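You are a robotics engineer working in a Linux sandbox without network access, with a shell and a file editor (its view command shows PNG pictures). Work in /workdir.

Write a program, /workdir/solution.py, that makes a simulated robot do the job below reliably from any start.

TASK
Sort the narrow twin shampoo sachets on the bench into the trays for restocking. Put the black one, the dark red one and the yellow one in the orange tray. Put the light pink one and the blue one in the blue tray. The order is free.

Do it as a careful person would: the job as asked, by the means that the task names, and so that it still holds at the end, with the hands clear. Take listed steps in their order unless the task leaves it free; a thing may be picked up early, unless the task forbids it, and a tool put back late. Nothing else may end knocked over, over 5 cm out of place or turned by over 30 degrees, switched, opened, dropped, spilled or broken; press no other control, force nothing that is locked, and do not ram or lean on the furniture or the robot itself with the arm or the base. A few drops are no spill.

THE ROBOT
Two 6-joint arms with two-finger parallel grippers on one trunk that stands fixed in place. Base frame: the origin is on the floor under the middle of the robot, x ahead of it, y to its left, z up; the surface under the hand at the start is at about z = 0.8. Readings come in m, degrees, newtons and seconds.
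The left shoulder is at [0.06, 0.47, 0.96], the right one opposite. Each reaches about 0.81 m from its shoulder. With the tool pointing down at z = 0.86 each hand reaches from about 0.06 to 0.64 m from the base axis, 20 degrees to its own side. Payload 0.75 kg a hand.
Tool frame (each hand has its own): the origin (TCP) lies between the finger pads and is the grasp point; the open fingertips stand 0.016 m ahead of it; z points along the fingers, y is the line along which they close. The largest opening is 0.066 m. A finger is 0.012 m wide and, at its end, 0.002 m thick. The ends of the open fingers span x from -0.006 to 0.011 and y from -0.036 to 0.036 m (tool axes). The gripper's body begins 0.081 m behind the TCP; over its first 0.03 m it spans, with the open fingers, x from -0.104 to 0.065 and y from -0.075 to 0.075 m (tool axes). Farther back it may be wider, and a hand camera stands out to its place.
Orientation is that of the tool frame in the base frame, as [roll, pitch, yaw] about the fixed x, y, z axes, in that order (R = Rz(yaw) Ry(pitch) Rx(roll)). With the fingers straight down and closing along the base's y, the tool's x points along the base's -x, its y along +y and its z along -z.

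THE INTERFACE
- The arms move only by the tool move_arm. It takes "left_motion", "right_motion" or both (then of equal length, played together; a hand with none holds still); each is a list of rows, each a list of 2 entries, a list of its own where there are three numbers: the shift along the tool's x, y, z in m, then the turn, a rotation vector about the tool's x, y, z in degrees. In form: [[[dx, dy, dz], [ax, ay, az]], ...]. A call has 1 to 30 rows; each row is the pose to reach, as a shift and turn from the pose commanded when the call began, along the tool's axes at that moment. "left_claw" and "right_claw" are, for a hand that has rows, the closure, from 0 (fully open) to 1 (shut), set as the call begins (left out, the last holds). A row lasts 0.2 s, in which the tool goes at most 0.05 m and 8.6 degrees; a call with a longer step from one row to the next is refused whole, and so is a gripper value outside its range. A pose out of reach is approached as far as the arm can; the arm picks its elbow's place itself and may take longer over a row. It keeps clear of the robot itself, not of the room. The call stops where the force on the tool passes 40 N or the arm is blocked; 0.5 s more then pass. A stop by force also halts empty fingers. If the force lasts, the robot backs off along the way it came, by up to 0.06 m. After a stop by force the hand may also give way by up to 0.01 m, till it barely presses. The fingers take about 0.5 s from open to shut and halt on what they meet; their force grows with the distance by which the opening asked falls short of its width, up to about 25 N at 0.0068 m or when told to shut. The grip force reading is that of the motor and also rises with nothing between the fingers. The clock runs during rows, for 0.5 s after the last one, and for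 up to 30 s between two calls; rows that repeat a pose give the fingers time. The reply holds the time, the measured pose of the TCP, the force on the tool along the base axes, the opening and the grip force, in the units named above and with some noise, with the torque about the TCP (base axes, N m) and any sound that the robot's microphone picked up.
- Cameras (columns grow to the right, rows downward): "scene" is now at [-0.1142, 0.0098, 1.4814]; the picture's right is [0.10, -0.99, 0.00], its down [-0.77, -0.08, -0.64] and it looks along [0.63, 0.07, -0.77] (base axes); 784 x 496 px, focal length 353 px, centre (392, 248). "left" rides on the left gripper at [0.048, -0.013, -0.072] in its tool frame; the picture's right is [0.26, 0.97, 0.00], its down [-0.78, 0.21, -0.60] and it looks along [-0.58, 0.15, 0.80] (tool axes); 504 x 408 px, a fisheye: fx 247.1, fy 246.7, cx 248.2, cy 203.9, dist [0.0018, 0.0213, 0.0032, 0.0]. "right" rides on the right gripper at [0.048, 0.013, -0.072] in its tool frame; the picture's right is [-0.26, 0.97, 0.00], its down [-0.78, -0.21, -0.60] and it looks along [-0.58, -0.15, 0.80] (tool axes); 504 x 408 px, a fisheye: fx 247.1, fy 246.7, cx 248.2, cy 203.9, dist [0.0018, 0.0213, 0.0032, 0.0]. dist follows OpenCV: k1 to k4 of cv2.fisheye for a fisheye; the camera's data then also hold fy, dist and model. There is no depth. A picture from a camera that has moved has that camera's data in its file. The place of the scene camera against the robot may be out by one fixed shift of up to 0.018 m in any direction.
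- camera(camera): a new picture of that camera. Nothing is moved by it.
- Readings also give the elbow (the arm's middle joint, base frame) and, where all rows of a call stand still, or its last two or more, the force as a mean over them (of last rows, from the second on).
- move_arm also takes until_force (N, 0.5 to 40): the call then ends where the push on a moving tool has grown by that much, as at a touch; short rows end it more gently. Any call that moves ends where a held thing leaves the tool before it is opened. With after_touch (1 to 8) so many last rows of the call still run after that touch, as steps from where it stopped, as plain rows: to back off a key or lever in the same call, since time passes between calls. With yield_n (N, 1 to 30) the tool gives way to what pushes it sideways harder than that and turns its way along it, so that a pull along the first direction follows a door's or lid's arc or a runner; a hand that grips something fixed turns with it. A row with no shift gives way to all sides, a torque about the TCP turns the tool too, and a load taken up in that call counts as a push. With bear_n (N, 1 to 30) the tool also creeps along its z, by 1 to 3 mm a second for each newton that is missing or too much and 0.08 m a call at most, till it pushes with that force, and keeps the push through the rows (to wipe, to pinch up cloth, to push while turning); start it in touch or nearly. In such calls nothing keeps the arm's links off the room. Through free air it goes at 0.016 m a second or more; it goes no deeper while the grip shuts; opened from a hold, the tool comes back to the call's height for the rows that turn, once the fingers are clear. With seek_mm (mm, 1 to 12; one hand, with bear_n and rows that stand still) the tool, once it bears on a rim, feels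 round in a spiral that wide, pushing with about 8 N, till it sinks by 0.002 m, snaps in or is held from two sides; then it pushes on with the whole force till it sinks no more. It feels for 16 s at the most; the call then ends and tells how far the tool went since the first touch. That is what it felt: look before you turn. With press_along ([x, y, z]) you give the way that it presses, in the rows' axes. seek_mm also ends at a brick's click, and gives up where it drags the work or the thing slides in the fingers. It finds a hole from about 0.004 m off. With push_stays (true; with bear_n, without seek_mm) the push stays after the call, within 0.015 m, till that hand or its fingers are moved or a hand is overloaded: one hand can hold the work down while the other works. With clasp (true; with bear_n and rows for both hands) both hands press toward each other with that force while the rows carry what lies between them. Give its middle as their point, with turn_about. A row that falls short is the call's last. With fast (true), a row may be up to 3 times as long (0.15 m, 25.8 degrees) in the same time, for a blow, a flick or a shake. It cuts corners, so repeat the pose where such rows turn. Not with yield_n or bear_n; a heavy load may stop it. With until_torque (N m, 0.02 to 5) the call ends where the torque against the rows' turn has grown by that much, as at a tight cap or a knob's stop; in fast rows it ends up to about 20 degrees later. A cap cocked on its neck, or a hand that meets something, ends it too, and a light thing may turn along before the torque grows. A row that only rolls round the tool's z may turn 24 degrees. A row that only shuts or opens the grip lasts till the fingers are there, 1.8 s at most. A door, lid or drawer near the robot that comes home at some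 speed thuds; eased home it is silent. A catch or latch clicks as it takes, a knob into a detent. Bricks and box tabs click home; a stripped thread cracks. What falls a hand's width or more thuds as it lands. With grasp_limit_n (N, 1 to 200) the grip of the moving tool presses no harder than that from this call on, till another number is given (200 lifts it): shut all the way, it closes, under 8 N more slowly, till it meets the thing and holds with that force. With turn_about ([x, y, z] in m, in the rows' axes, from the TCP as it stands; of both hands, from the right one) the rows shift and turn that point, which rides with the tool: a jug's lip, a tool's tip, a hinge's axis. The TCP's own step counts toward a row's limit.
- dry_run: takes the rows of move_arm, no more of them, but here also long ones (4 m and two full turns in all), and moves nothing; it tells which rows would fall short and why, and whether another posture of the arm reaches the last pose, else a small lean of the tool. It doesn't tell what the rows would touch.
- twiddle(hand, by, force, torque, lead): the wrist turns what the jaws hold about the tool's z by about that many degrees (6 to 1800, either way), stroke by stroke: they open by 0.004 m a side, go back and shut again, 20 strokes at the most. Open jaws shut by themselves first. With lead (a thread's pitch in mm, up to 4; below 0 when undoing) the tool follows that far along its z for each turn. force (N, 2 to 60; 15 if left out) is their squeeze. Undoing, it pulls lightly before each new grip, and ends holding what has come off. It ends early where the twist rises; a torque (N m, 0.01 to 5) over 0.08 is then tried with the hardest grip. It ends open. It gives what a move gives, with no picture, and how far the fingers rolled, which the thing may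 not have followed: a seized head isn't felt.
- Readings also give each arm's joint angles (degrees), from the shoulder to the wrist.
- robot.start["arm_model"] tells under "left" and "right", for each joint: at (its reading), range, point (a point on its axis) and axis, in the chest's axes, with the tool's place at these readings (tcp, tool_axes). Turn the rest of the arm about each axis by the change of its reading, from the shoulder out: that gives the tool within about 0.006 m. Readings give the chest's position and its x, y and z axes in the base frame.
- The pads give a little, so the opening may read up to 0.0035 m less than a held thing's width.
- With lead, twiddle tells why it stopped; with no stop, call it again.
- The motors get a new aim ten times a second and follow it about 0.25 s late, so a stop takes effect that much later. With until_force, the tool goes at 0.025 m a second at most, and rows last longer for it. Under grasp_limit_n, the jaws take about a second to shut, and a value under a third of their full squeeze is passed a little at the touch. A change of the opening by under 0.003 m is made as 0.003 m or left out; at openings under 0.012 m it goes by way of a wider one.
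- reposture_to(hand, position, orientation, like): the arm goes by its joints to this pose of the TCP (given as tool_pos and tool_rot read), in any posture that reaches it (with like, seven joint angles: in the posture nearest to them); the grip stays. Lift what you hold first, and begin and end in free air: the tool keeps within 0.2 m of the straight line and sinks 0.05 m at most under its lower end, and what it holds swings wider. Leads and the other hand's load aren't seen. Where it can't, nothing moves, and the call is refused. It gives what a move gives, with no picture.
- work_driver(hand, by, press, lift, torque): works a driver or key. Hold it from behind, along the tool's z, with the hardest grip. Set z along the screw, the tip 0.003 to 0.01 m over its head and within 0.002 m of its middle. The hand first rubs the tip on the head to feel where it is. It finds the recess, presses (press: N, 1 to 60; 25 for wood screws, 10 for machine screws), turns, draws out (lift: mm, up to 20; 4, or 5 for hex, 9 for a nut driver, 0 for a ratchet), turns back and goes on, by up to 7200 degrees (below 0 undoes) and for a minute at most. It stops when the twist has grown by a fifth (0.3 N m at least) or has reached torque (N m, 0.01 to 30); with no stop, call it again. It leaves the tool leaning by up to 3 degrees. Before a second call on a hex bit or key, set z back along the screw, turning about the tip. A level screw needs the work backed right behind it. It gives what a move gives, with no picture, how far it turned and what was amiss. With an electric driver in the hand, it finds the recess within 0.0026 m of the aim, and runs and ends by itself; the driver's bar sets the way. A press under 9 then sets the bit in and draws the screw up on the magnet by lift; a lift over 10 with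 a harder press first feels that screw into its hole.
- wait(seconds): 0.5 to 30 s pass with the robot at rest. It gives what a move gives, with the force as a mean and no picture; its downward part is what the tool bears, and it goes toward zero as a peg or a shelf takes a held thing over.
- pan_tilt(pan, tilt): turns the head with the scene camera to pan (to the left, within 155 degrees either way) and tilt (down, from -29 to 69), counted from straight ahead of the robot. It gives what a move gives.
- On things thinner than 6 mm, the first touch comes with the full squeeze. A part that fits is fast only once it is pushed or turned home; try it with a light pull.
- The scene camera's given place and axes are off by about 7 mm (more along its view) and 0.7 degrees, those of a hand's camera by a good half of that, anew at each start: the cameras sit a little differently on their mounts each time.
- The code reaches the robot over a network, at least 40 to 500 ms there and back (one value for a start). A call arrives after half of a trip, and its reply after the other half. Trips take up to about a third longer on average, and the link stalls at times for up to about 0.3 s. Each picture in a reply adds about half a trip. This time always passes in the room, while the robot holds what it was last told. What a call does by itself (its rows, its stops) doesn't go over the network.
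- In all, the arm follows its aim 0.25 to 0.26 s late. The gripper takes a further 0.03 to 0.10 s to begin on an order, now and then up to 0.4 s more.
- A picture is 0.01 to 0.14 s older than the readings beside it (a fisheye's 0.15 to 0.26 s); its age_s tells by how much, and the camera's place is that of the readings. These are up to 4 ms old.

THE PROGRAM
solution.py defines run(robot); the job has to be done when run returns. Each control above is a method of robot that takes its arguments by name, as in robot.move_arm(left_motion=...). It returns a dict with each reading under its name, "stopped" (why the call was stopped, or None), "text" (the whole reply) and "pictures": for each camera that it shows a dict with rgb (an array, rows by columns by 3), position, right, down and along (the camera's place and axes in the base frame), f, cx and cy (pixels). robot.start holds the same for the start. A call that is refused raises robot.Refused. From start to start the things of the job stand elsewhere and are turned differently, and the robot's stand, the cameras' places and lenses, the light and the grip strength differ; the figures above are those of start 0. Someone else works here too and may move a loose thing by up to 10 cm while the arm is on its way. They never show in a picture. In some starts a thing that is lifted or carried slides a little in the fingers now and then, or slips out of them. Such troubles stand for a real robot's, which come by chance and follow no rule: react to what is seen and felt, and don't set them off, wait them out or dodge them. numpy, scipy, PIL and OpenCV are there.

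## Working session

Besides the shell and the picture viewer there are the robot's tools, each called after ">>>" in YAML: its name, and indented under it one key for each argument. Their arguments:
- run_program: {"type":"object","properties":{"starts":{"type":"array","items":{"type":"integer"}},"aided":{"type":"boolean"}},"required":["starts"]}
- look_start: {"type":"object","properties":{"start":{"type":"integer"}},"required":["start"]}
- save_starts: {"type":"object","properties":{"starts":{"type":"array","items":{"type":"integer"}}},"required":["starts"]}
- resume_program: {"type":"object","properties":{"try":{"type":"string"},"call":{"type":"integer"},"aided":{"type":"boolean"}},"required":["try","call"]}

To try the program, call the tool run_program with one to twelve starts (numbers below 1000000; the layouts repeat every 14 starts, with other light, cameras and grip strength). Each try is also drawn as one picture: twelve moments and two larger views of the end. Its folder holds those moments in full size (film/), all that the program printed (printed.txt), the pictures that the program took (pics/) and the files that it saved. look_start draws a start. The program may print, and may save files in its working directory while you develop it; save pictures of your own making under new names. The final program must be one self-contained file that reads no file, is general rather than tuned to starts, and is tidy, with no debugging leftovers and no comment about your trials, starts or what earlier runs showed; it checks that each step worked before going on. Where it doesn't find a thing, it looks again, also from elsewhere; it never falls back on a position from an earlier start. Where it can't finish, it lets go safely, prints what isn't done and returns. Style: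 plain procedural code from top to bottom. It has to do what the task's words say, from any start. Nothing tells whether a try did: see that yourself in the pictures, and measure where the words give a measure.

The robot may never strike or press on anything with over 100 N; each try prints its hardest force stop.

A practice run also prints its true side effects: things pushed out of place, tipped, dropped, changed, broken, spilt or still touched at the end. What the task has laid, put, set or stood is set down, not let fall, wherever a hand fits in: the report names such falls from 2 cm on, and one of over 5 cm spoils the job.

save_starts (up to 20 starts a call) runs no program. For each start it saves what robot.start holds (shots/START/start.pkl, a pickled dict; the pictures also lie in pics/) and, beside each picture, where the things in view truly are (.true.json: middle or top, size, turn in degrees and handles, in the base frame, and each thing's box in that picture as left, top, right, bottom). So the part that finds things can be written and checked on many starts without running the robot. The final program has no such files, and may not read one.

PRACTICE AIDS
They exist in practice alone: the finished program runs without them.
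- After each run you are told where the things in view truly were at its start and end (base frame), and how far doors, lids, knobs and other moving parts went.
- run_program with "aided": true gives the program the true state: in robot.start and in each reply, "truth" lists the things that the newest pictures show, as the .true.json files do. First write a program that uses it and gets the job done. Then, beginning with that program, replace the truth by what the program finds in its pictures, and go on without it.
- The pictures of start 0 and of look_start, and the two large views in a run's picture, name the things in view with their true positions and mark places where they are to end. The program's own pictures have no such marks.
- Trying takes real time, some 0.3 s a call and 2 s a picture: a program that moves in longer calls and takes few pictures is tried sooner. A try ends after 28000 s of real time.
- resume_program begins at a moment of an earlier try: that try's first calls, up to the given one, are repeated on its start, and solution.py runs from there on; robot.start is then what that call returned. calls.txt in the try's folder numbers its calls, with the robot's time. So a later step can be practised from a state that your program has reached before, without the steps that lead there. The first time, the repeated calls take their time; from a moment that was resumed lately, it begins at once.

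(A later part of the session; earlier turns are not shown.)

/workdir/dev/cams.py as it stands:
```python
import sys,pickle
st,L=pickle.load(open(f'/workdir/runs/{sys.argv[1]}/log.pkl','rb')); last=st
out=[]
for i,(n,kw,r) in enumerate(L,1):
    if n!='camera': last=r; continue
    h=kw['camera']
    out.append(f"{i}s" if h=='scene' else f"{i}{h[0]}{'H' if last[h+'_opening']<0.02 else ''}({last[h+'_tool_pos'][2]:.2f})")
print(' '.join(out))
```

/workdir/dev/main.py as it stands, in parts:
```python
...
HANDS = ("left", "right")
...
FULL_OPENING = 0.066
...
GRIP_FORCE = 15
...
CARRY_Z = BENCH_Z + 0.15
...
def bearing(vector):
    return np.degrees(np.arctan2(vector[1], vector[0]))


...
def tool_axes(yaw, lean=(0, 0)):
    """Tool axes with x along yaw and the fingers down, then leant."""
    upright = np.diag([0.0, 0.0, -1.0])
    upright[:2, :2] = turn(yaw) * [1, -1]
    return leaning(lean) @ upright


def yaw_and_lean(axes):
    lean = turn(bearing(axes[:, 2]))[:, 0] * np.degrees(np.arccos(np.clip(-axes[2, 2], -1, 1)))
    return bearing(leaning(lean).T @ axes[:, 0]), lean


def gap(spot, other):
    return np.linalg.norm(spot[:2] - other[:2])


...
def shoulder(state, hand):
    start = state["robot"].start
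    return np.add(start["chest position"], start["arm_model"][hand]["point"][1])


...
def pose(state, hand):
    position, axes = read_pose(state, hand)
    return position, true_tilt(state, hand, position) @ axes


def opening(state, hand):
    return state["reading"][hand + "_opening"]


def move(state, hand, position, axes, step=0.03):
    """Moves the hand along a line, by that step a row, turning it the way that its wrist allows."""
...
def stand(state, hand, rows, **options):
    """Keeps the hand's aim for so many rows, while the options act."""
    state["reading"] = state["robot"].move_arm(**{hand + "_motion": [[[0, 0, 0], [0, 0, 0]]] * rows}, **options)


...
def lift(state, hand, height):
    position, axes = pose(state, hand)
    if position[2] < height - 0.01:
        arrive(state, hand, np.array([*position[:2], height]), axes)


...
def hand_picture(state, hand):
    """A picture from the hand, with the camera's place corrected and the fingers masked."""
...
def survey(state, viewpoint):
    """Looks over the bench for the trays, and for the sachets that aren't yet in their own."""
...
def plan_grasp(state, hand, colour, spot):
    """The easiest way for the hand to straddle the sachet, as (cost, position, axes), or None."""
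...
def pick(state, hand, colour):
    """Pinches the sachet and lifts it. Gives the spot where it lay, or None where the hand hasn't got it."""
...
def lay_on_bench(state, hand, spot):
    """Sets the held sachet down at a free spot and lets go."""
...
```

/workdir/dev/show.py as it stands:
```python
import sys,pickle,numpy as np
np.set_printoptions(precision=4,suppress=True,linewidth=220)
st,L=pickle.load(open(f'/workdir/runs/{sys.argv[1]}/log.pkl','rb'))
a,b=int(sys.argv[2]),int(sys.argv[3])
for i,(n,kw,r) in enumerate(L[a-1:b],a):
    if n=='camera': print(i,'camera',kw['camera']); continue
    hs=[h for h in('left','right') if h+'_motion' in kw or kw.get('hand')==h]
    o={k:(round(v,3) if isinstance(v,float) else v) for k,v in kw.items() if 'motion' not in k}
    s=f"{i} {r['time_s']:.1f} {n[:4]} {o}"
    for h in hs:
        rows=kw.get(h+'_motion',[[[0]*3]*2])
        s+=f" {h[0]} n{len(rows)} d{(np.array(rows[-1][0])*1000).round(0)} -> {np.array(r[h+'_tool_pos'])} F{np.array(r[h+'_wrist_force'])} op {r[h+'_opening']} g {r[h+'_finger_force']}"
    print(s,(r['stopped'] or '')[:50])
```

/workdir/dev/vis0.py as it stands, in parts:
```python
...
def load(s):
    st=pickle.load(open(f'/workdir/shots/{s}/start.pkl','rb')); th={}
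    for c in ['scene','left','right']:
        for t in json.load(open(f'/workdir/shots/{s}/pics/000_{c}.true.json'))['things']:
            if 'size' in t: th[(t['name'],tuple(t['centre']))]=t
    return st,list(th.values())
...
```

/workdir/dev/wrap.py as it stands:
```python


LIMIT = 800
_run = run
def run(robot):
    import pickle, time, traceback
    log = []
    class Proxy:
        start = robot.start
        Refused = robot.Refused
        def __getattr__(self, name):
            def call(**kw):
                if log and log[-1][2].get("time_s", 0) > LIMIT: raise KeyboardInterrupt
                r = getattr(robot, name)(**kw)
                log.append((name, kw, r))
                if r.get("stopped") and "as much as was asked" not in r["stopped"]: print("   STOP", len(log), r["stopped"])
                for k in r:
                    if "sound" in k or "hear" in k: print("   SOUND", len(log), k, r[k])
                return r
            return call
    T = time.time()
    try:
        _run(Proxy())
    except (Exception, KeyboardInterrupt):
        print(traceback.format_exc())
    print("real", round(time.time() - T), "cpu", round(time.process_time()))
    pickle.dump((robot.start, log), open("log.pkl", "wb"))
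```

```bash
cd /workdir/dev; cat > flat.py <<'EOF'
import pickle,sys,glob,numpy as np
def sach(r): return [t for t in r.get('truth',[]) if t['name'].startswith('sham')]
def shape(t):
    if 'corners' not in t: return 'fresh'
    c=np.array(t['corners']); s=np.sort(np.linalg.norm(c-np.roll(c,1,0),axis=1))*1000
    return f"{s[0]:.0f}/{s[1]:.0f}x{s[2]:.0f}/{s[3]:.0f} top {1000*(t['top_z']-0.8):.0f}"
if __name__=='__main__':
  for f in sorted(sum([glob.glob(f'../runs/{a}*/log.pkl') for a in sys.argv[1:]],[])):
    st,L=pickle.load(open(f,'rb')); print(f); last=st
    for i,(n,kw,r) in enumerate(L):
        if n=='camera': continue
        for h in('left','right'):
            if last[h+'_opening']<0.016 and r[h+'_opening']>0.04 and sach(last):
                p=np.array(last[h+'_tool_pos']); S=sach(last)
                k=int(np.argmin([np.linalg.norm(np.array(t['centre'])-p) for t in S]))
                later=[sach(x[2]) for x in L[i+3:i+25] if len(sach(x[2]))==len(S)]
                if not later: continue
                mv=sum(np.linalg.norm(np.subtract(a[k]['centre'],b[k]['centre'])) for a,b in zip(later,later[1:]))
                print(f"  {i+1} {h[0]} op {last[h+'_opening']} k{k} held {shape(S[k])} z {1000*(S[k]['centre'][2]-.8):.0f} -> {shape(later[-1][k])} z {1000*(later[-1][k]['centre'][2]-.8):.0f} jump {1000*np.linalg.norm(np.subtract(S[k]['centre'][:2],later[0][k]['centre'][:2])):.0f} moves {1000*mv:.0f}")
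        last=r
EOF
python3 flat.py 009 010
```

```text
../runs/009_start1/log.pkl
  38 r op 0.0016 k2 held 25/50x122/125 top 42 z 15 -> 46/49x132/132 top 15 z 8 jump 10 moves 0
  66 r op 0.0008 k0 held 46/48x132/133 top 9 z 4 -> 48/49x133/133 top 8 z 3 jump 0 moves 26
  81 r op 0.0 k0 held 48/49x133/133 top 8 z 3 -> 48/49x133/133 top 8 z 3 jump 0 moves 0
  127 r op 0.002 k0 held 25/45x120/127 top 48 z 26 -> 27/47x132/132 top 34 z 18 jump 2 moves 0
  168 l op 0.002 k4 held 20/49x114/130 top 73 z 29 -> 47/48x132/133 top 15 z 9 jump 8 moves 0
  206 l op 0.002 k1 held 37/38x120/143 top 77 z 38 -> 48/48x142/142 top 23 z 15 jump 10 moves 0
  250 l op 0.002 k3 held 42/43x113/131 top 55 z 41 -> 43/44x142/142 top 32 z 23 jump 7 moves 0
../runs/009_start2/log.pkl
  38 l op 0.0019 k4 held 35/42x69/88 top 44 z 23 -> 16/46x76/99 top 27 z 14 jump 8 moves 0
  77 l op 0.0019 k1 held 14/46x112/138 top 62 z 36 -> 48/48x141/142 top 24 z 14 jump 15 moves 0
  119 r op 0.0019 k0 held 23/45x123/128 top 38 z 23 -> 48/48x132/132 top 15 z 8 jump 10 moves 0
  157 r op 0.0019 k2 held 45/48x91/113 top 78 z 40 -> 39/47x131/132 top 22 z 14 jump 25 moves 0
  197 r op 0.0019 k3 held 23/44x127/130 top 32 z 12 -> 23/30x127/140 top 205 z 172 jump 7 moves 378
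  231 l op 0.0019 k3 held 24/32x129/130 top 80 z 43 -> 19/44x139/140 top 40 z 18 jump 0 moves 19
../runs/009_start6/log.pkl
  34 l op 0.0019 k4 held 26/28x96/113 top 50 z 29 -> 47/48x131/132 top 20 z 10 jump 26 moves 0
  73 l op 0.0015 k1 held 15/40x128/129 top 61 z 37 -> 27/42x141/144 top 18 z 11 jump 19 moves 0
  111 l op 0.0019 k3 held 3/26x127/136 top 54 z 37 -> 6/46x135/137 top 42 z 16 jump 41 moves 202
  149 r op 0.0017 k2 held 24/48x111/139 top 80 z 38 -> 45/47x132/132 top 19 z 10 jump 8 moves 0
  187 r op 0.0019 k0 held 14/34x108/113 top 78 z 45 -> 41/46x131/132 top 24 z 14 jump 41 moves 0
../runs/009_start7/log.pkl
  39 r op 0.0019 k2 held 35/35x112/116 top 34 z 21 -> 34/34x132/133 top 16 z 9 jump 9 moves 0
  65 r op 0.0 k3 held 43/43x143/143 top 8 z 4 -> 40/45x132/132 top 34 z 19 jump 0 moves 562
  90 r op 0.0019 k3 held 40/44x132/132 top 34 z 19 -> 43/44x142/143 top 15 z 8 jump 6 moves 0
  126 r op 0.0019 k0 held 35/35x111/127 top 33 z 22 -> 35/47x131/133 top 23 z 13 jump 11 moves 0
  159 l op 0.0019 k1 held 40/40x133/142 top 34 z 12 -> 17/36x123/124 top 196 z 167 jump 19 moves 343
  192 r op 0.0019 k1 held 34/39x135/141 top 50 z 26 -> 47/49x142/142 top 23 z 14 jump 5 moves 0
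  225 l op 0.0019 k4 held 31/40x113/129 top 34 z 16 -> 26/45x99/119 top 205 z 174 jump 2 moves 454
  256 r op 0.0019 k4 held 26/48x116/119 top 58 z 34 -> 46/47x130/132 top 30 z 20 jump 12 moves 0
../runs/010_start12/log.pkl
  33 r op 0.002 k0 held 44/50x58/96 top 22 z 8 -> 48/49x132/132 top 11 z 5 jump 18 moves 0
  66 r op 0.002 k2 held 28/41x107/109 top 46 z 26 -> 46/47x131/132 top 16 z 9 jump 18 moves 0
  101 l op 0.002 k3 held 44/49x95/100 top 43 z 24 -> 43/43x141/142 top 15 z 9 jump 2 moves 0
  139 l op 0.0018 k4 held 21/34x108/115 top 72 z 35 -> 42/46x131/131 top 26 z 15 jump 8 moves 0
  171 l op 0.002 k1 held 33/50x125/140 top 66 z 44 -> 48/49x142/143 top 27 z 18 jump 7 moves 0
  205 r op 0.002 k0 held 33/41x118/124 top 53 z 32 -> 47/48x131/132 top 20 z 12 jump 7 moves 0
../runs/010_start13/log.pkl
  38 r op 0.0021 k0 held 49/57x65/78 top 39 z 20 -> 30/48x91/96 top 19 z 11 jump 4 moves 0
  77 r op 0.0018 k2 held 21/49x105/119 top 45 z 26 -> 24/47x126/131 top 31 z 18 jump 6 moves 0
  110 l op 0.0018 k4 held 44/45x87/90 top 66 z 35 -> 47/47x131/132 top 14 z 8 jump 9 moves 0
  145 l op 0.0018 k3 held 25/43x106/139 top 43 z 26 -> 43/43x139/141 top 20 z 12 jump 11 moves 0
  181 l op 0.0021 k1 held 1/50x92/111 top 63 z 37 -> 41/43x58/60 top 47 z 18 jump 10 moves 68
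../runs/010_start17/log.pkl
  35 l op 0.0019 k4 held 27/37x97/127 top 42 z 28 -> 48/48x132/132 top 19 z 10 jump 7 moves 0
  73 r op 0.002 k0 held 37/42x100/119 top 39 z 25 -> 46/48x131/132 top 17 z 9 jump 1 moves 0
  113 r op 0.002 k2 held 10/49x98/123 top 53 z 34 -> 39/41x130/133 top 46 z 22 jump 6 moves 0
  151 l op 0.0019 k1 held 19/43x134/142 top 48 z 33 -> 46/48x141/143 top 22 z 12 jump 21 moves 3
  174 l op 0.0 k3 held 43/43x143/143 top 8 z 3 -> 16/44x135/140 top 119 z 105 jump 37 moves 362
  201 l op 0.0019 k3 held 21/43x139/142 top 76 z 37 -> 37/42x141/143 top 33 z 17 jump 13 moves 1
../runs/010_start18/log.pkl
  33 r op 0.0019 k2 held 33/43x121/133 top 43 z 24 -> 47/48x132/133 top 15 z 9 jump 5 moves 0
  68 r op 0.0019 k0 held 14/48x106/116 top 81 z 38 -> 47/49x131/132 top 23 z 14 jump 7 moves 0
  110 l op 0.0019 k4 held 31/48x102/103 top 34 z 14 -> 47/48x132/132 top 14 z 5 jump 27 moves 0
../runs/010_start19/log.pkl
  32 r op 0.0019 k2 held 34/49x106/132 top 70 z 28 -> 48/48x133/133 top 15 z 8 jump 22 moves 0
  67 r op 0.0019 k0 held 20/45x81/101 top 43 z 23 -> 26/39x93/128 top 27 z 13 jump 1 moves 0
  104 l op 0.0019 k4 held 31/39x90/102 top 47 z 30 -> 48/48x132/133 top 15 z 9 jump 26 moves 0
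  137 l op 0.0019 k3 held 25/38x125/132 top 71 z 39 -> 43/43x141/142 top 25 z 14 jump 5 moves 0
  172 l op 0.0019 k1 held 35/46x110/125 top 56 z 36 -> 46/48x137/142 top 28 z 18 jump 5 moves 0
../runs/010_start22/log.pkl
  35 r op 0.002 k0 held 34/42x107/124 top 55 z 25 -> 48/49x131/132 top 15 z 9 jump 9 moves 0
  71 r op 0.0017 k2 held 17/29x99/120 top 47 z 32 -> 20/30x110/128 top 32 z 19 jump 4 moves 0
  109 l op 0.002 k1 held 36/48x66/90 top 79 z 34 -> 32/48x80/81 top 18 z 9 jump 20 moves 0
  140 l op 0.002 k3 held 31/42x118/132 top 22 z 9 -> 42/42x141/141 top 11 z 5 jump 3 moves 0
  189 l op 0.002 k4 held 3/43x100/123 top 30 z 16 -> 48/49x132/132 top 11 z 5 jump 2 moves 0
  217 l op 0.002 k3 held 12/43x126/129 top 85 z 35 -> 41/43x141/141 top 35 z 16 jump 10 moves 0
  250 l op 0.002 k4 held 4/15x119/119 top 91 z 44 -> 8/20x118/127 top 38 z 20 jump 36 moves 51
../runs/010_start23/log.pkl
  43 l op 0.0018 k4 held 27/34x125/131 top 33 z 15 -> 27/27x133/134 top 12 z 5 jump 6 moves 0
  72 l op 0.002 k1 held 21/48x125/143 top 47 z 23 -> 32/49x143/144 top 15 z 9 jump 2 moves 0
  106 l op 0.002 k3 held 31/44x105/110 top 57 z 26 -> 43/43x140/141 top 21 z 13 jump 18 moves 0
  144 r op 0.002 k0 held 6/48x107/121 top 63 z 33 -> 42/48x132/133 top 16 z 10 jump 30 moves 0
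  178 r op 0.002 k2 held 21/37x129/130 top 67 z 36 -> 48/49x132/132 top 20 z 11 jump 15 moves 0
../runs/010_start24/log.pkl
  31 l op 0.0019 k4 held 42/44x117/118 top 48 z 27 -> 47/48x131/132 top 17 z 9 jump 4 moves 0
  64 l op 0.0019 k1 held 40/41x123/124 top 36 z 18 -> 48/48x143/143 top 14 z 6 jump 4 moves 0
  92 l op 0.0019 k3 held 26/32x107/120 top 68 z 36 -> 42/43x140/143 top 28 z 16 jump 8 moves 0
  130 r op 0.0019 k2 held 43/46x126/132 top 39 z 24 -> 48/48x132/132 top 15 z 9 jump 3 moves 0
  164 r op 0.0019 k0 held 14/30x120/126 top 60 z 36 -> 32/47x131/134 top 28 z 16 jump 14 moves 0
  195 l op 0.0019 k1 held 46/62x69/73 top 60 z 32 -> 40/47x96/123 top 49 z 28 jump 7 moves 0
```

```bash
cd /workdir/dev; cat > e6.py <<'EOF'


GAP = [0.006]
def pinch(state, hand):
    ease = np.clip(state["reading"][hand + "_wrist_force"][2] / 2000, 0.003, 0.007)
    for rise in (ease, 0.003, 0.003):
        position, axes = pose(state, hand)
        move(state, hand, position + [0, 0, rise], axes)
        stand(state, hand, 1, **{hand + "_claw": 1 - GAP[0] / FULL_OPENING}, grasp_limit_n=GRIP_FORCE)
        print("    pinch", GAP[0], opening(state, hand), state["reading"][hand + "_finger_force"])
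        if opening(state, hand) < GAP[0] + 0.004:
            break
    return True

def holds(state, hand):
    return True

def sach(r): return [t for t in r.get('truth',[]) if t['name'].startswith('sham')]
def shape(t):
    if 'corners' not in t: return 'fresh'
    c=np.array(t['corners']); s=np.sort(np.linalg.norm(c-np.roll(c,1,0),axis=1))*1000
    return f"{s[0]:.0f}/{s[1]:.0f}x{s[2]:.0f}/{s[3]:.0f} top {1000*(t['top_z']-0.8):.0f} z {1000*(t['centre'][2]-0.8):.0f}"
def true_spot(t):
    if 'corners' not in t: return np.array([*t['centre'][:2], t['yaw'] + 90])
    c = np.array(t['corners'])[:, :2]; c = c - c.mean(0)
    return np.array([*t['centre'][:2], bearing(np.linalg.svd(c)[2][0])])

def run(robot):
    state = {"robot": robot, "reading": robot.start, "wood": {}, "mount": {hand: [] for hand in HANDS},
             "tilt": {hand: np.zeros(2) for hand in HANDS}, "bias": {hand: np.zeros(3) for hand in HANDS},
             "trays": {}, "sachets": {}, "looks": {}, "handled": set(), "done": []}
    for hand in HANDS:
        hand_picture(state, hand)
    survey(state, 0)
    order = ["blue", "dark red", "light pink", "black", "yellow"]
    truth = lambda colour: sach(state["reading"])[order.index(colour)]
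    for colour in order:
        survey(state, 0)
        state["handled"].add(colour)
        state["looks"][colour] = [colour, "back"]
        for g in GAPS:
            GAP[0] = g
            if len(sach(state["reading"])) < 5: print("hidden"); break
            spot = state["sachets"][colour] = true_spot(truth(colour))
            if g == GAPS[0]:
                plans = {h: plan_grasp(state, h, colour, spot) for h in HANDS}
                hand = min(HANDS, key=lambda h: plans[h][0] if plans[h] else 1e9); home = spot
            origin = pick(state, hand, colour)
            if origin is None:
                print("RES", colour, g, "no pick"); continue
            out = f"RES {colour} {g} lifted F {state['reading'][hand + '_finger_force']} op {opening(state, hand)} {shape(truth(colour))}"
            position, axes = pose(state, hand)
            yaw, lean = yaw_and_lean(axes)
            side = np.sign(shoulder(state, hand)[1])
            move(state, hand, [0.45, 0.2 * side, 0.97], tool_axes(180, [20, -10 * side]))
            out += f" | away F {state['reading'][hand + '_finger_force']} {shape(truth(colour))}"
            hand_picture(state, hand)
            lay_on_bench(state, hand, home)
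            lift(state, hand, CARRY_Z - 0.03)
            print(out + f" | after {shape(truth(colour))} off {1000 * gap(true_spot(truth(colour)), home):.0f}")
GAPS = (0.010, 0.007, 0.005, 0.003)
EOF
cat main.py e6.py wrap.py | sed 's/^LIMIT = 800/LIMIT = 1500/' > ../solution.py
```

```text
(no output)
```

>>> run_program:
  starts: [19,24]
  aided: true

```text
start 19: the program ran to its end; ended at 894 s after 534 calls; force stops 0; side effects: none; picture: runs/011_start19/film.png
truly, at the start (base frame, m): shampoo twin sachet middle [0.26, -0.115, 0.808], turned -52.0 degrees; softener tray middle [0.585, -0.083, 0.83], turned 21.0 degrees; shampoo twin sachet middle [0.392, 0.137, 0.809], turned -172.0 degrees; orange powder tray middle [0.625, 0.149, 0.83], turned -150.0 degrees; shampoo twin sachet middle [0.258, -0.268, 0.808], turned 81.0 degrees; shampoo twin sachet middle [0.302, 0.076, 0.809], turned -169.0 degrees; shampoo twin sachet middle [0.349, 0.341, 0.808], turned -64.0 degrees; kitchen scale tare button middle [0.514, -0.39, 0.819], slid to -0.0 (shut 0.0, open 0.002); kitchen scale middle [0.6, -0.335, 0.809], turned -90.0 degrees
truly, at the end (base frame, m): shampoo twin sachet middle [0.271, -0.11, 0.804]; softener tray middle [0.585, -0.083, 0.83], turned 21.0 degrees; shampoo twin sachet middle [0.391, 0.134, 0.805]; orange powder tray middle [0.625, 0.149, 0.83], turned -150.0 degrees; shampoo twin sachet middle [0.271, -0.274, 0.805]; shampoo twin sachet middle [0.282, 0.079, 0.805]; shampoo twin sachet middle [0.344, 0.357, 0.805]; left bench drawer middle [0.407, 0.263, 0.664], slid to 0.0 (shut 0.0, open 0.33); kitchen scale tare button middle [0.514, -0.39, 0.819], slid to -0.0 (shut 0.0, open 0.002)
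truly, parts that move: kitchen scale tare button slides from 0 (shut) to 2 (open) mm: -0 at the start, -0 to -0 on the way, -0 at the end; middle bench drawer slides from 0 (shut) to 330 (open) mm: -0 at the start, -0 to -0 on the way, -0 at the end; left bench drawer slides from 0 (shut) to 330 (open) mm: 0 at the start, 0 to 0 on the way, 0 at the end
007 lifted F 1.1 op 0.007 42/43x137/138 top 153 z 140 | away F 1.1 41/44x134/141 top 184 z 162 | after 43/43x142/142 top 13 z 5 off 19
    tilt [-0.3 -0.3  2.   0.1 -0.1  0.3] 0.95
  black: at the touch z 0.8155, off 0.0077 0.0016, tilt [-0.7  1.6]
    pinch 0.005 0.0019 13.8
RES black 0.005 lifted F 1.7 op 0.0045 41/44x134/140 top 155 z 142 | away F 1.8 41/44x125/143 top 181 z 161 | after 43/44x142/142 top 13 z 5 off 3
    tilt [-0.   0.1  1.8  0.2 -0.1  0.3] 0.95
  black: at the touch z 0.8155, off 0.0046 0.0006, tilt [-0.8  1.6]
   STOP 412 stopped in row 1 (left hand): the held thing left the tool; the commanded pose is now the measured one
    pinch 0.003 0.0032 3.5
   STOP 417 stopped in row 12 (left hand): the held thing left the tool; the commanded pose is now the measured one
RES black 0.003 lifted F 3.8 op 0.0032 42/44x132/137 top 156 z 142 | away F 4.2 39/45x130/139 top 187 z 165 | after 43/44x142/142 top 13 z 5 off 20
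survey 0 {'orange tray': [0.653, 0.153, 29.882], 'blue tray': [0.609, -0.087, 20.644], 'yellow': [0.362, 0.349, 26.915], 'dark red': [0.405, 0.137, 106.726], 'black': [0.295, 0.082, 111.419], 'blue': [0.28, -0.112, 30.383], 'light pink': [0.278, -0.279, 166.229]} {}
    tilt [-0.5 -0.3  1.3  0.3 -0.1  0.3] 0.97
  yellow: at the touch z 0.8169, off -0.0046 0.0041, tilt [-1.1  1.1]
    pinch 0.01 0.009 0.1
RES yellow 0.01 lifted F 0.2 op 0.009 14/37x130/132 top 157 z 142 | away F 0.1 14/36x131/131 top 198 z 172 | after 48/49x132/133 top 9 z 4 off 4
    tilt [-0.3 -0.   1.5  0.3 -0.1  0.3] 0.97
  yellow: at the touch z 0.8170, off -0.0038 0.0052, tilt [-1.3  0.9]
    pinch 0.007 0.0074 1.1
RES yellow 0.007 lifted F 0.8 op 0.0074 27/30x125/130 top 153 z 140 | away F 1.1 25/31x127/130 top 200 z 172 | after 48/48x132/132 top 9 z 4 off 17
    tilt [ 0.2  0.1  1.3  0.3 -0.1  0.3] 0.97
  yellow: at the touch z 0.8171, off -0.0052 0.0040, tilt [-1.2  1.1]
    pinch 0.005 0.0061 1.4
RES yellow 0.005 lifted F 1.7 op 0.0048 24/40x123/131 top 154 z 135 | away F 1.7 21/36x125/130 top 191 z 171 | after 47/48x132/132 top 9 z 4 off 1
    tilt [-0.2 -0.1  1.4  0.3 -0.2  0.3] 0.97
  yellow: at the touch z 0.8167, off -0.0039 0.0029, tilt [-1.3  0.9]
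   STOP 523 stopped in row 1 (left hand): the held thing left the tool; the commanded pose is now the measured one
    pinch 0.003 0.0045 1.3
RES yellow 0.003 lifted F 1.2 op 0.0042 8/35x128/134 top 161 z 142 | away F 1.2 7/31x129/133 top 195 z 173 | after 48/49x132/132 top 11 z 5 off 17
real 1882 cpu 64

start 24: the program ran to its end; ended at 682 s after 463 calls; force stops 0; side effects: none; picture: runs/011_start24/film.png
truly, at the start (base frame, m): shampoo twin sachet middle [0.333, 0.027, 0.808], turned -168.0 degrees; softener tray middle [0.588, -0.067, 0.83], turned -14.0 degrees; shampoo twin sachet middle [0.325, 0.34, 0.809], turned -49.0 degrees; orange powder tray middle [0.639, 0.179, 0.83], turned -116.0 degrees; shampoo twin sachet middle [0.385, -0.279, 0.808], turned 19.0 degrees; shampoo twin sachet middle [0.429, 0.16, 0.809], turned -157.0 degrees; shampoo twin sachet middle [0.486, 0.443, 0.808], turned 55.0 degrees; kitchen scale tare button middle [0.514, -0.34, 0.819], slid to -0.0 (shut 0.0, open 0.002)
truly, at the end (base frame, m): shampoo twin sachet middle [0.332, 0.026, 0.804]; softener tray middle [0.588, -0.067, 0.83], turned -14.0 degrees; shampoo twin sachet middle [0.317, 0.345, 0.805]; orange powder tray middle [0.639, 0.179, 0.83], turned -116.0 degrees; shampoo twin sachet middle [0.464, -0.246, 0.812]; shampoo twin sachet middle [0.433, 0.163, 0.805]; shampoo twin sachet middle [0.491, 0.438, 0.805]; kitchen scale tare button middle [0.514, -0.34, 0.819], slid to -0.0 (shut 0.0, open 0.002)
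truly, parts that move: kitchen scale tare button slides from 0 (shut) to 2 (open) mm: -0 at the start, -0 to -0 on the way, -0 at the end; right bench drawer slides from 0 (shut) to 330 (open) mm: 0 at the start, 0 to 0 on the way, 0 at the end
41 top 196 z 165 | after 44/44x142/142 top 13 z 5 off 4
    tilt [ 0.2 -0.  -1.1  0.2 -0.3  0.5] 0.95
  black: at the touch z 0.8178, off 0.0043 0.0021, tilt [0.3 2.2]
    pinch 0.007 0.005 0.9
RES black 0.007 lifted F 0.6 op 0.0068 40/40x133/143 top 154 z 141 | away F 0.8 38/39x138/139 top 205 z 170 | after 44/44x142/143 top 14 z 5 off 4
    tilt [ 0.2  0.1 -1.1  0.3 -0.3  0.5] 0.96
  black: at the touch z 0.8177, off 0.0021 0.0019, tilt [0.4 2.5]
    pinch 0.005 0.0019 10.2
RES black 0.005 lifted F 0.5 op 0.0053 31/39x137/141 top 158 z 140 | away F 0.7 31/34x136/142 top 191 z 168 | after 43/44x142/143 top 14 z 5 off 6
    tilt [-0.2 -0.5 -1.7  0.2 -0.2  0.5] 0.95
  black: at the touch z 0.8180, off 0.0060 0.0043, tilt [0.5 2. ]
    pinch 0.003 0.0031 2.4
RES black 0.003 lifted F 2.4 op 0.0031 36/38x136/139 top 151 z 139 | away F 1.8 36/37x129/141 top 204 z 168 | after 43/43x142/143 top 14 z 5 off 5
survey 0 {'orange tray': [0.649, 0.196, 244.644], 'blue tray': [0.602, -0.053, 166.469], 'yellow': [0.486, 0.458, 147.655], 'dark red': [0.317, 0.355, 27.884], 'black': [0.438, 0.176, 104.767], 'blue': [0.339, 0.036, 102.048], 'light pink': [0.808, -0.299, 90.89]} {'light pink': ['light pink', 'back']}
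    tilt [-0.3  0.1  1.8  0.2 -0.2  0.4] 0.98
  yellow: at the touch z 0.8165, off 0.0041 0.0028, tilt [0.2 2.1]
    pinch 0.01 0.0105 2.2
RES yellow 0.01 lifted F 0.2 op 0.0099 18/27x131/133 top 154 z 135 | away F 0.2 26/28x131/132 top 185 z 164 | after 47/49x132/133 top 14 z 5 off 2
    tilt [ 0.1  0.1  0.4  0.1 -0.2  0.7] 0.98
  yellow: at the touch z 0.8165, off 0.0048 0.0029, tilt [0.3 2.1]
    pinch 0.007 0.0065 1.0
RES yellow 0.007 lifted F 0.7 op 0.0068 27/29x129/131 top 154 z 142 | away F 1.1 27/29x129/133 top 208 z 172 | after 48/48x132/133 top 14 z 5 off 3
    tilt [ 0.1  0.1  0.8  0.2 -0.2  0.6] 0.98
  yellow: at the touch z 0.8163, off 0.0034 0.0017, tilt [0.4 2.2]
    pinch 0.005 0.0047 0.7
RES yellow 0.005 lifted F 1.5 op 0.0047 25/27x130/132 top 159 z 142 | away F 1.2 20/26x127/133 top 212 z 170 | after 48/48x133/133 top 15 z 5 off 1
    tilt [ 0.1 -0.3  1.3  0.1 -0.2  0.4] 0.98
  yellow: at the touch z 0.8164, off 0.0025 0.0010, tilt [0.5 1.9]
    pinch 0.003 0.0031 1.7
   STOP 459 stopped in row 1 (left hand): the held thing left the tool; the commanded pose is now the measured one
RES yellow 0.003 lifted F 2.2 op 0.0031 27/28x129/131 top 156 z 141 | away F 1.6 28/28x129/133 top 213 z 172 | after 48/48x133/133 top 15 z 5 off 7
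real 1403 cpu 63
```

```bash
cd /workdir/dev; for s in 19 24; do grep -E "RES|pinch|STOP|hidden" ../runs/011_start$s/printed.txt | cut -c1-200; done
```

```text
    pinch 0.01 0.009 0.5
RES blue 0.01 lifted F 0.0 op 0.009 21/27x131/132 top 171 z 131 | away F 0.1 29/32x128/132 top 192 z 164 | after 47/48x118/120 top 10 z 4 off 29
    pinch 0.007 0.0074 0.8
RES blue 0.007 lifted F 0.5 op 0.0074 25/26x130/131 top 164 z 144 | away F 0.7 25/27x129/131 top 199 z 175 | after 48/49x133/133 top 11 z 4 off 15
    pinch 0.005 0.0061 0.3
RES blue 0.005 lifted F 0.9 op 0.0042 19/27x131/132 top 164 z 147 | away F 1.0 20/27x131/132 top 204 z 173 | after 48/49x133/133 top 11 z 4 off 5
   STOP 98 stopped in row 1 (right hand): the held thing left the tool; the commanded pose is now the measured one
    pinch 0.003 0.0032 2.2
RES blue 0.003 lifted F 2.0 op 0.0032 25/26x130/132 top 164 z 147 | away F 1.4 26/34x128/133 top 211 z 176 | after 49/49x133/133 top 11 z 4 off 12
    pinch 0.01 0.0099 1.2
RES dark red 0.01 lifted F 0.8 op 0.0096 36/42x137/140 top 154 z 139 | away F 0.0 37/41x136/140 top 186 z 165 | after 48/48x142/142 top 11 z 5 off 6
    pinch 0.007 0.0077 2.2
RES dark red 0.007 lifted F 1.6 op 0.007 34/43x136/139 top 153 z 140 | away F 1.9 36/41x133/140 top 189 z 165 | after 47/48x142/143 top 11 z 5 off 6
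    pinch 0.005 0.0061 0.1
RES dark red 0.005 lifted F 0.9 op 0.0042 37/40x132/141 top 149 z 140 | away F 1.3 39/40x131/140 top 185 z 165 | after 47/48x142/142 top 12 z 5 off 11
   STOP 200 stopped in row 1 (left hand): the held thing left the tool; the commanded pose is now the measured one
    pinch 0.003 0.0061 0.7
RES dark red 0.003 lifted F 2.9 op 0.0026 34/43x131/139 top 149 z 138 | away F 3.6 34/41x127/141 top 190 z 164 | after 47/48x142/142 top 13 z 5 off 3
    pinch 0.01 0.0093 1.0
RES light pink 0.01 lifted F 0.5 op 0.009 28/44x129/132 top 160 z 127 | away F 0.5 12/43x130/135 top 187 z 166 | after 48/49x132/133 top 10 z 4 off 12
    pinch 0.007 0.0067 2.0
RES light pink 0.007 lifted F 1.6 op 0.0067 19/48x129/130 top 157 z 138 | away F 1.4 21/47x128/132 top 195 z 172 | after 48/48x132/133 top 10 z 4 off 14
    pinch 0.005 0.0054 3.5
RES light pink 0.005 lifted F 3.3 op 0.0054 17/48x128/132 top 151 z 132 | away F 2.4 18/48x126/132 top 193 z 171 | after 48/49x133/133 top 10 z 4 off 15
    pinch 0.003 0.0032 5.2
   STOP 309 stopped in row 3 (right hand): the held thing left the tool; the commanded pose is now the measured one
RES light pink 0.003 lifted F 2.8 op 0.0038 16/48x128/129 top 152 z 128 | away F 3.2 9/49x130/130 top 186 z 171 | after 48/49x133/134 top 10 z 5 off 14
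    pinch 0.01 0.009 0.9
RES black 0.01 lifted F 0.5 op 0.009 42/44x135/140 top 159 z 142 | away F 0.5 41/44x133/141 top 187 z 165 | after 44/44x142/142 top 13 z 4 off 21
    pinch 0.007 0.0026 8.4
RES black 0.007 lifted F 1.1 op 0.007 42/43x137/138 top 153 z 140 | away F 1.1 41/44x134/141 top 184 z 162 | after 43/43x142/142 top 13 z 5 off 19
    pinch 0.005 0.0019 13.8
RES black 0.005 lifted F 1.7 op 0.0045 41/44x134/140 top 155 z 142 | away F 1.8 41/44x125/143 top 181 z 161 | after 43/44x142/142 top 13 z 5 off 3
   STOP 412 stopped in row 1 (left hand): the held thing left the tool; the commanded pose is now the measured one
    pinch 0.003 0.0032 3.5
   STOP 417 stopped in row 12 (left hand): the held thing left the tool; the commanded pose is now the measured one
RES black 0.003 lifted F 3.8 op 0.0032 42/44x132/137 top 156 z 142 | away F 4.2 39/45x130/139 top 187 z 165 | after 43/44x142/142 top 13 z 5 off 20
    pinch 0.01 0.009 0.1
RES yellow 0.01 lifted F 0.2 op 0.009 14/37x130/132 top 157 z 142 | away F 0.1 14/36x131/131 top 198 z 172 | after 48/49x132/133 top 9 z 4 off 4
    pinch 0.007 0.0074 1.1
RES yellow 0.007 lifted F 0.8 op 0.0074 27/30x125/130 top 153 z 140 | away F 1.1 25/31x127/130 top 200 z 172 | after 48/48x132/132 top 9 z 4 off 17
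    pinch 0.005 0.0061 1.4
RES yellow 0.005 lifted F 1.7 op 0.0048 24/40x123/131 top 154 z 135 | away F 1.7 21/36x125/130 top 191 z 171 | after 47/48x132/132 top 9 z 4 off 1
   STOP 523 stopped in row 1 (left hand): the held thing left the tool; the commanded pose is now the measured one
    pinch 0.003 0.0045 1.3
RES yellow 0.003 lifted F 1.2 op 0.0042 8/35x128/134 top 161 z 142 | away F 1.2 7/31x129/133 top 195 z 173 | after 48/49x132/132 top 11 z 5 off 17
    pinch 0.01 0.0096 1.2
RES blue 0.01 lifted F 1.1 op 0.0093 32/34x122/131 top 144 z 134 | away F 0.7 30/34x123/133 top 196 z 166 | after 48/48x132/133 top 10 z 4 off 7
   STOP 46 stopped in row 1 (left hand): the held thing left the tool; the commanded pose is now the measured one
    pinch 0.007 0.0065 0.4
RES blue 0.007 lifted F 0.1 op 0.0065 16/28x131/132 top 150 z 137 | away F 0.4 16/29x131/131 top 185 z 165 | after 48/48x132/133 top 10 z 4 off 4
    pinch 0.005 0.0019 11.9
RES blue 0.005 lifted F 12.4 op 0.0019 16/31x129/132 top 150 z 139 | away F 0.1 16/29x131/131 top 196 z 168 | after 47/48x132/133 top 10 z 4 off 3
    pinch 0.003 0.0037 2.4
RES blue 0.003 lifted F 2.2 op 0.0037 20/28x129/131 top 150 z 140 | away F 1.7 22/28x124/132 top 195 z 167 | after 47/48x131/133 top 10 z 4 off 1
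    pinch 0.01 0.0096 1.6
RES dark red 0.01 lifted F 1.0 op 0.0093 42/43x138/140 top 143 z 132 | away F 1.4 43/44x136/140 top 194 z 171 | after 48/48x143/143 top 12 z 5 off 3
    pinch 0.007 0.0068 1.4
RES dark red 0.007 lifted F 1.8 op 0.0068 41/42x136/139 top 147 z 135 | away F 1.5 41/43x137/137 top 191 z 171 | after 48/49x142/143 top 12 z 5 off 2
    pinch 0.005 0.0056 1.5
RES dark red 0.005 lifted F 1.3 op 0.0053 41/42x133/140 top 149 z 137 | away F 1.4 41/43x135/139 top 185 z 169 | after 48/49x142/142 top 13 z 5 off 1
    pinch 0.003 0.0019 19.1
RES dark red 0.003 lifted F 3.8 op 0.0037 39/45x135/140 top 144 z 128 | away F 2.9 38/42x128/143 top 194 z 167 | after 48/48x143/143 top 13 z 5 off 9
    pinch 0.01 0.0096 2.4
RES light pink 0.01 lifted F 0.5 op 0.009 28/39x129/130 top 161 z 139 | away F 0.1 3/16x127/139 top 132 z 63 | after 48/48x131/132 top 39 z 12 off 86
RES light pink 0.007 no pick
RES light pink 0.005 no pick
RES light pink 0.003 no pick
    pinch 0.01 0.0109 2.4
   STOP 273 stopped in row 3 (left hand): the held thing left the tool; the commanded pose is now the measured one
RES black 0.01 lifted F 0.3 op 0.0099 40/44x138/139 top 138 z 122 | away F 0.6 34/36x139/141 top 196 z 165 | after 44/44x142/142 top 13 z 5 off 4
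    pinch 0.007 0.005 0.9
RES black 0.007 lifted F 0.6 op 0.0068 40/40x133/143 top 154 z 141 | away F 0.8 38/39x138/139 top 205 z 170 | after 44/44x142/143 top 14 z 5 off 4
    pinch 0.005 0.0019 10.2
RES black 0.005 lifted F 0.5 op 0.0053 31/39x137/141 top 158 z 140 | away F 0.7 31/34x136/142 top 191 z 168 | after 43/44x142/143 top 14 z 5 off 6
    pinch 0.003 0.0031 2.4
RES black 0.003 lifted F 2.4 op 0.0031 36/38x136/139 top 151 z 139 | away F 1.8 36/37x129/141 top 204 z 168 | after 43/43x142/143 top 14 z 5 off 5
    pinch 0.01 0.0105 2.2
RES yellow 0.01 lifted F 0.2 op 0.0099 18/27x131/133 top 154 z 135 | away F 0.2 26/28x131/132 top 185 z 164 | after 47/49x132/133 top 14 z 5 off 2
    pinch 0.007 0.0065 1.0
RES yellow 0.007 lifted F 0.7 op 0.0068 27/29x129/131 top 154 z 142 | away F 1.1 27/29x129/133 top 208 z 172 | after 48/48x132/133 top 14 z 5 off 3
    pinch 0.005 0.0047 0.7
RES yellow 0.005 lifted F 1.5 op 0.0047 25/27x130/132 top 159 z 142 | away F 1.2 20/26x127/133 top 212 z 170 | after 48/48x133/133 top 15 z 5 off 1
    pinch 0.003 0.0031 1.7
   STOP 459 stopped in row 1 (left hand): the held thing left the tool; the commanded pose is now the measured one
RES yellow 0.003 lifted F 2.2 op 0.0031 27/28x129/131 top 156 z 141 | away F 1.6 28/28x129/133 top 213 z 172 | after 48/48x133/133 top 15 z 5 off 7
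```

```bash
cd /workdir/dev; python3 cams.py 011_start24 | tr ' ' '\n' | grep -A3 -E "H|s$" | tr '\n' ' '; echo; python3 show.py 011_start24 228 256 | cut -c1-200
```

```text
6s 8s 10l(0.93) 12l(0.86) 14l(0.85) -- 25lH(0.98) 34l(0.94) 37l(0.86) 39l(0.84) -- 50lH(0.98) 59l(0.94) 62l(0.86) 64l(0.84) -- 76lH(0.98) 85l(0.94) 88l(0.85) 89l(0.85) -- 100lH(0.98) 110s 112l(0.94) 115l(0.85) 117l(0.85) -- 129lH(0.98) 139l(0.94) 142l(0.86) 144l(0.85) -- 157lH(0.98) 166l(0.94) 169l(0.86) 171l(0.85) -- 185lH(0.98) 195l(0.94) 198l(0.86) 200l(0.85) -- 212lH(0.98) 224s 226r(0.93) 229r(0.85) 231r(0.84) -- 243rH(0.98) 254r(0.94) 255r(0.94) 256r(0.94) 259s 261l(0.94) 263l(0.86) 265l(0.85) -- 276lH(0.98) 285l(0.94) 288l(0.86) 290l(0.84) -- 301lH(0.98) 311l(0.94) 314l(0.85) 316l(0.85) -- 327lH(0.98) 336l(0.94) 339l(0.85) 340l(0.85) -- 351lH(0.98) 361s 364l(0.94) 366l(0.86) 368l(0.85) -- 380lH(0.98) 389l(0.94) 392l(0.85) 394l(0.85) -- 407lH(0.98) 415l(0.94) 418l(0.85) 420l(0.85) -- 431lH(0.98) 439l(0.94) 442l(0.86) 444l(0.85) -- 456lH(0.98) 
228 335.1 move {} r n2 d[-2. -8.  5.] -> [ 0.3756 -0.2679  0.8549] F[3.7 1.7 5.4] op 0.066 g 0.1 
229 camera right
230 337.1 move {} r n2 d[1. 2. 9.] -> [ 0.3721 -0.2674  0.8428] F[-8.8 -5.7  0.5] op 0.066 g 0.0 
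231 camera right
232 338.8 move {} r n2 d[-15.   7.  -0.] -> [ 0.3823 -0.2793  0.8426] F[-13.7  -7.2  -0.2] op 0.066 g 0.1 
233 340.1 move {} r n3 d[-1.  3. 17.] -> [ 0.3879 -0.2773  0.8299] F[1.4 1.9 5.5] op 0.066 g 0.1 
234 341.7 move {'bear_n': 4, 'press_along': [-0.007731656336642567, -0.007241645900332597, 0.99994388845322]} r n5 d[0 0 0] -> [ 0.3885 -0.2771  0.8213] F[2.8 2.5 5.7] op 0.066 g 0.0 
235 343.4 move {'bear_n': 4, 'press_along': [-0.0077784364854522, -0.010743192151949436, 0.9999120360052818]} r n5 d[0 0 0] -> [ 0.3887 -0.277   0.817 ] F[ 3.3  1.8 14.2] op 0.066 g 0.0 
236 345.0 move {'bear_n': 4, 'press_along': [-0.007718797168021149, -0.010728984409072191, 0.9999126507169658]} r n5 d[0 0 0] -> [ 0.3886 -0.277   0.817 ] F[4.  2.4 9.8] op 0.0657 g 0.1 
237 camera right
238 346.6 move {} r n2 d[ 0. -0. -5.] -> [ 0.3868 -0.278   0.8169] F[ 1.8  1.6 -0.5] op 0.066 g 0.0 
239 349.3 move {'right_claw': 0.848, 'grasp_limit_n': 15} r n1 d[0 0 0] -> [ 0.386  -0.2786  0.8169] F[5.7 2.9 1.7] op 0.0096 g 2.4 
240 351.2 move {} r n6 d[   2.   -5. -133.] -> [ 0.3832 -0.2806  0.9376] F[ -1.2  -0.3 -10. ] op 0.0093 g 0.7 
241 352.2 move {} r n2 d[  1.   3. -13.] -> [ 0.3868 -0.2786  0.9509] F[-1.1 -0.5 -9.8] op 0.009 g 0.5 
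242 355.3 move {} r n12 d[ 52.  86. -22.] -> [ 0.4478 -0.2023  0.9848] F[-11.7 -10.   -2.8] op 0.009 g 0.1 
243 camera right
244 359.8 move {} r n18 d[ 67. -81.  -1.] -> [ 0.3913 -0.2748  0.9433] F[11.   7.3  0.4] op 0.009 g 0.1 
245 360.9 move {} r n2 d[ 2.  8. -6.] -> [ 0.385  -0.2784  0.9469] F[13.7  8.3 -0.6] op 0.009 g 0.1 
246 362.5 move {} r n5 d[ 1. -4. 96.] -> [ 0.3866 -0.2782  0.8639] F[3.  2.1 6.6] op 0.009 g 0.0 
247 363.6 move {} r n2 d[ 0.  2. 13.] -> [ 0.3851 -0.2795  0.8504] F[4.4 1.1 4.9] op 0.009 g 0.1 
248 365.3 move {} r n5 d[-0. -1. 29.] -> [ 0.3844 -0.2798  0.821 ] F[2.6 2.  6.4] op 0.009 g 0.1 
249 367.4 move {'right_claw': 0.0, 'grasp_limit_n': 15} r n1 d[0 0 0] -> [ 0.3843 -0.2799  0.8205] F[2.3 0.  0.3] op 0.066 g 0.0 
250 369.0 move {} r n5 d[ -0.   4. -99.] -> [ 0.3811 -0.2816  0.9065] F[-0.2 -2.2 -8.8] op 0.066 g 0.0 
251 370.1 move {} r n2 d[ -1.  -2. -14.] -> [ 0.3838 -0.2801  0.9203] F[ 2.9  0.3 -6.7] op 0.066 g 0.0 
252 371.8 move {} r n5 d[  8. -90. -19.] -> [ 0.4721 -0.2575  0.9491] F[-17.1  -7.4  -4. ] op 0.066 g 0.0 
253 372.9 move {} r n2 d[ 1.  1. 13.] -> [ 0.4724 -0.2589  0.9381] F[-12.2  -5.   -0.5] op 0.066 g 0.0 
254 camera right
255 camera right
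256 camera right
```

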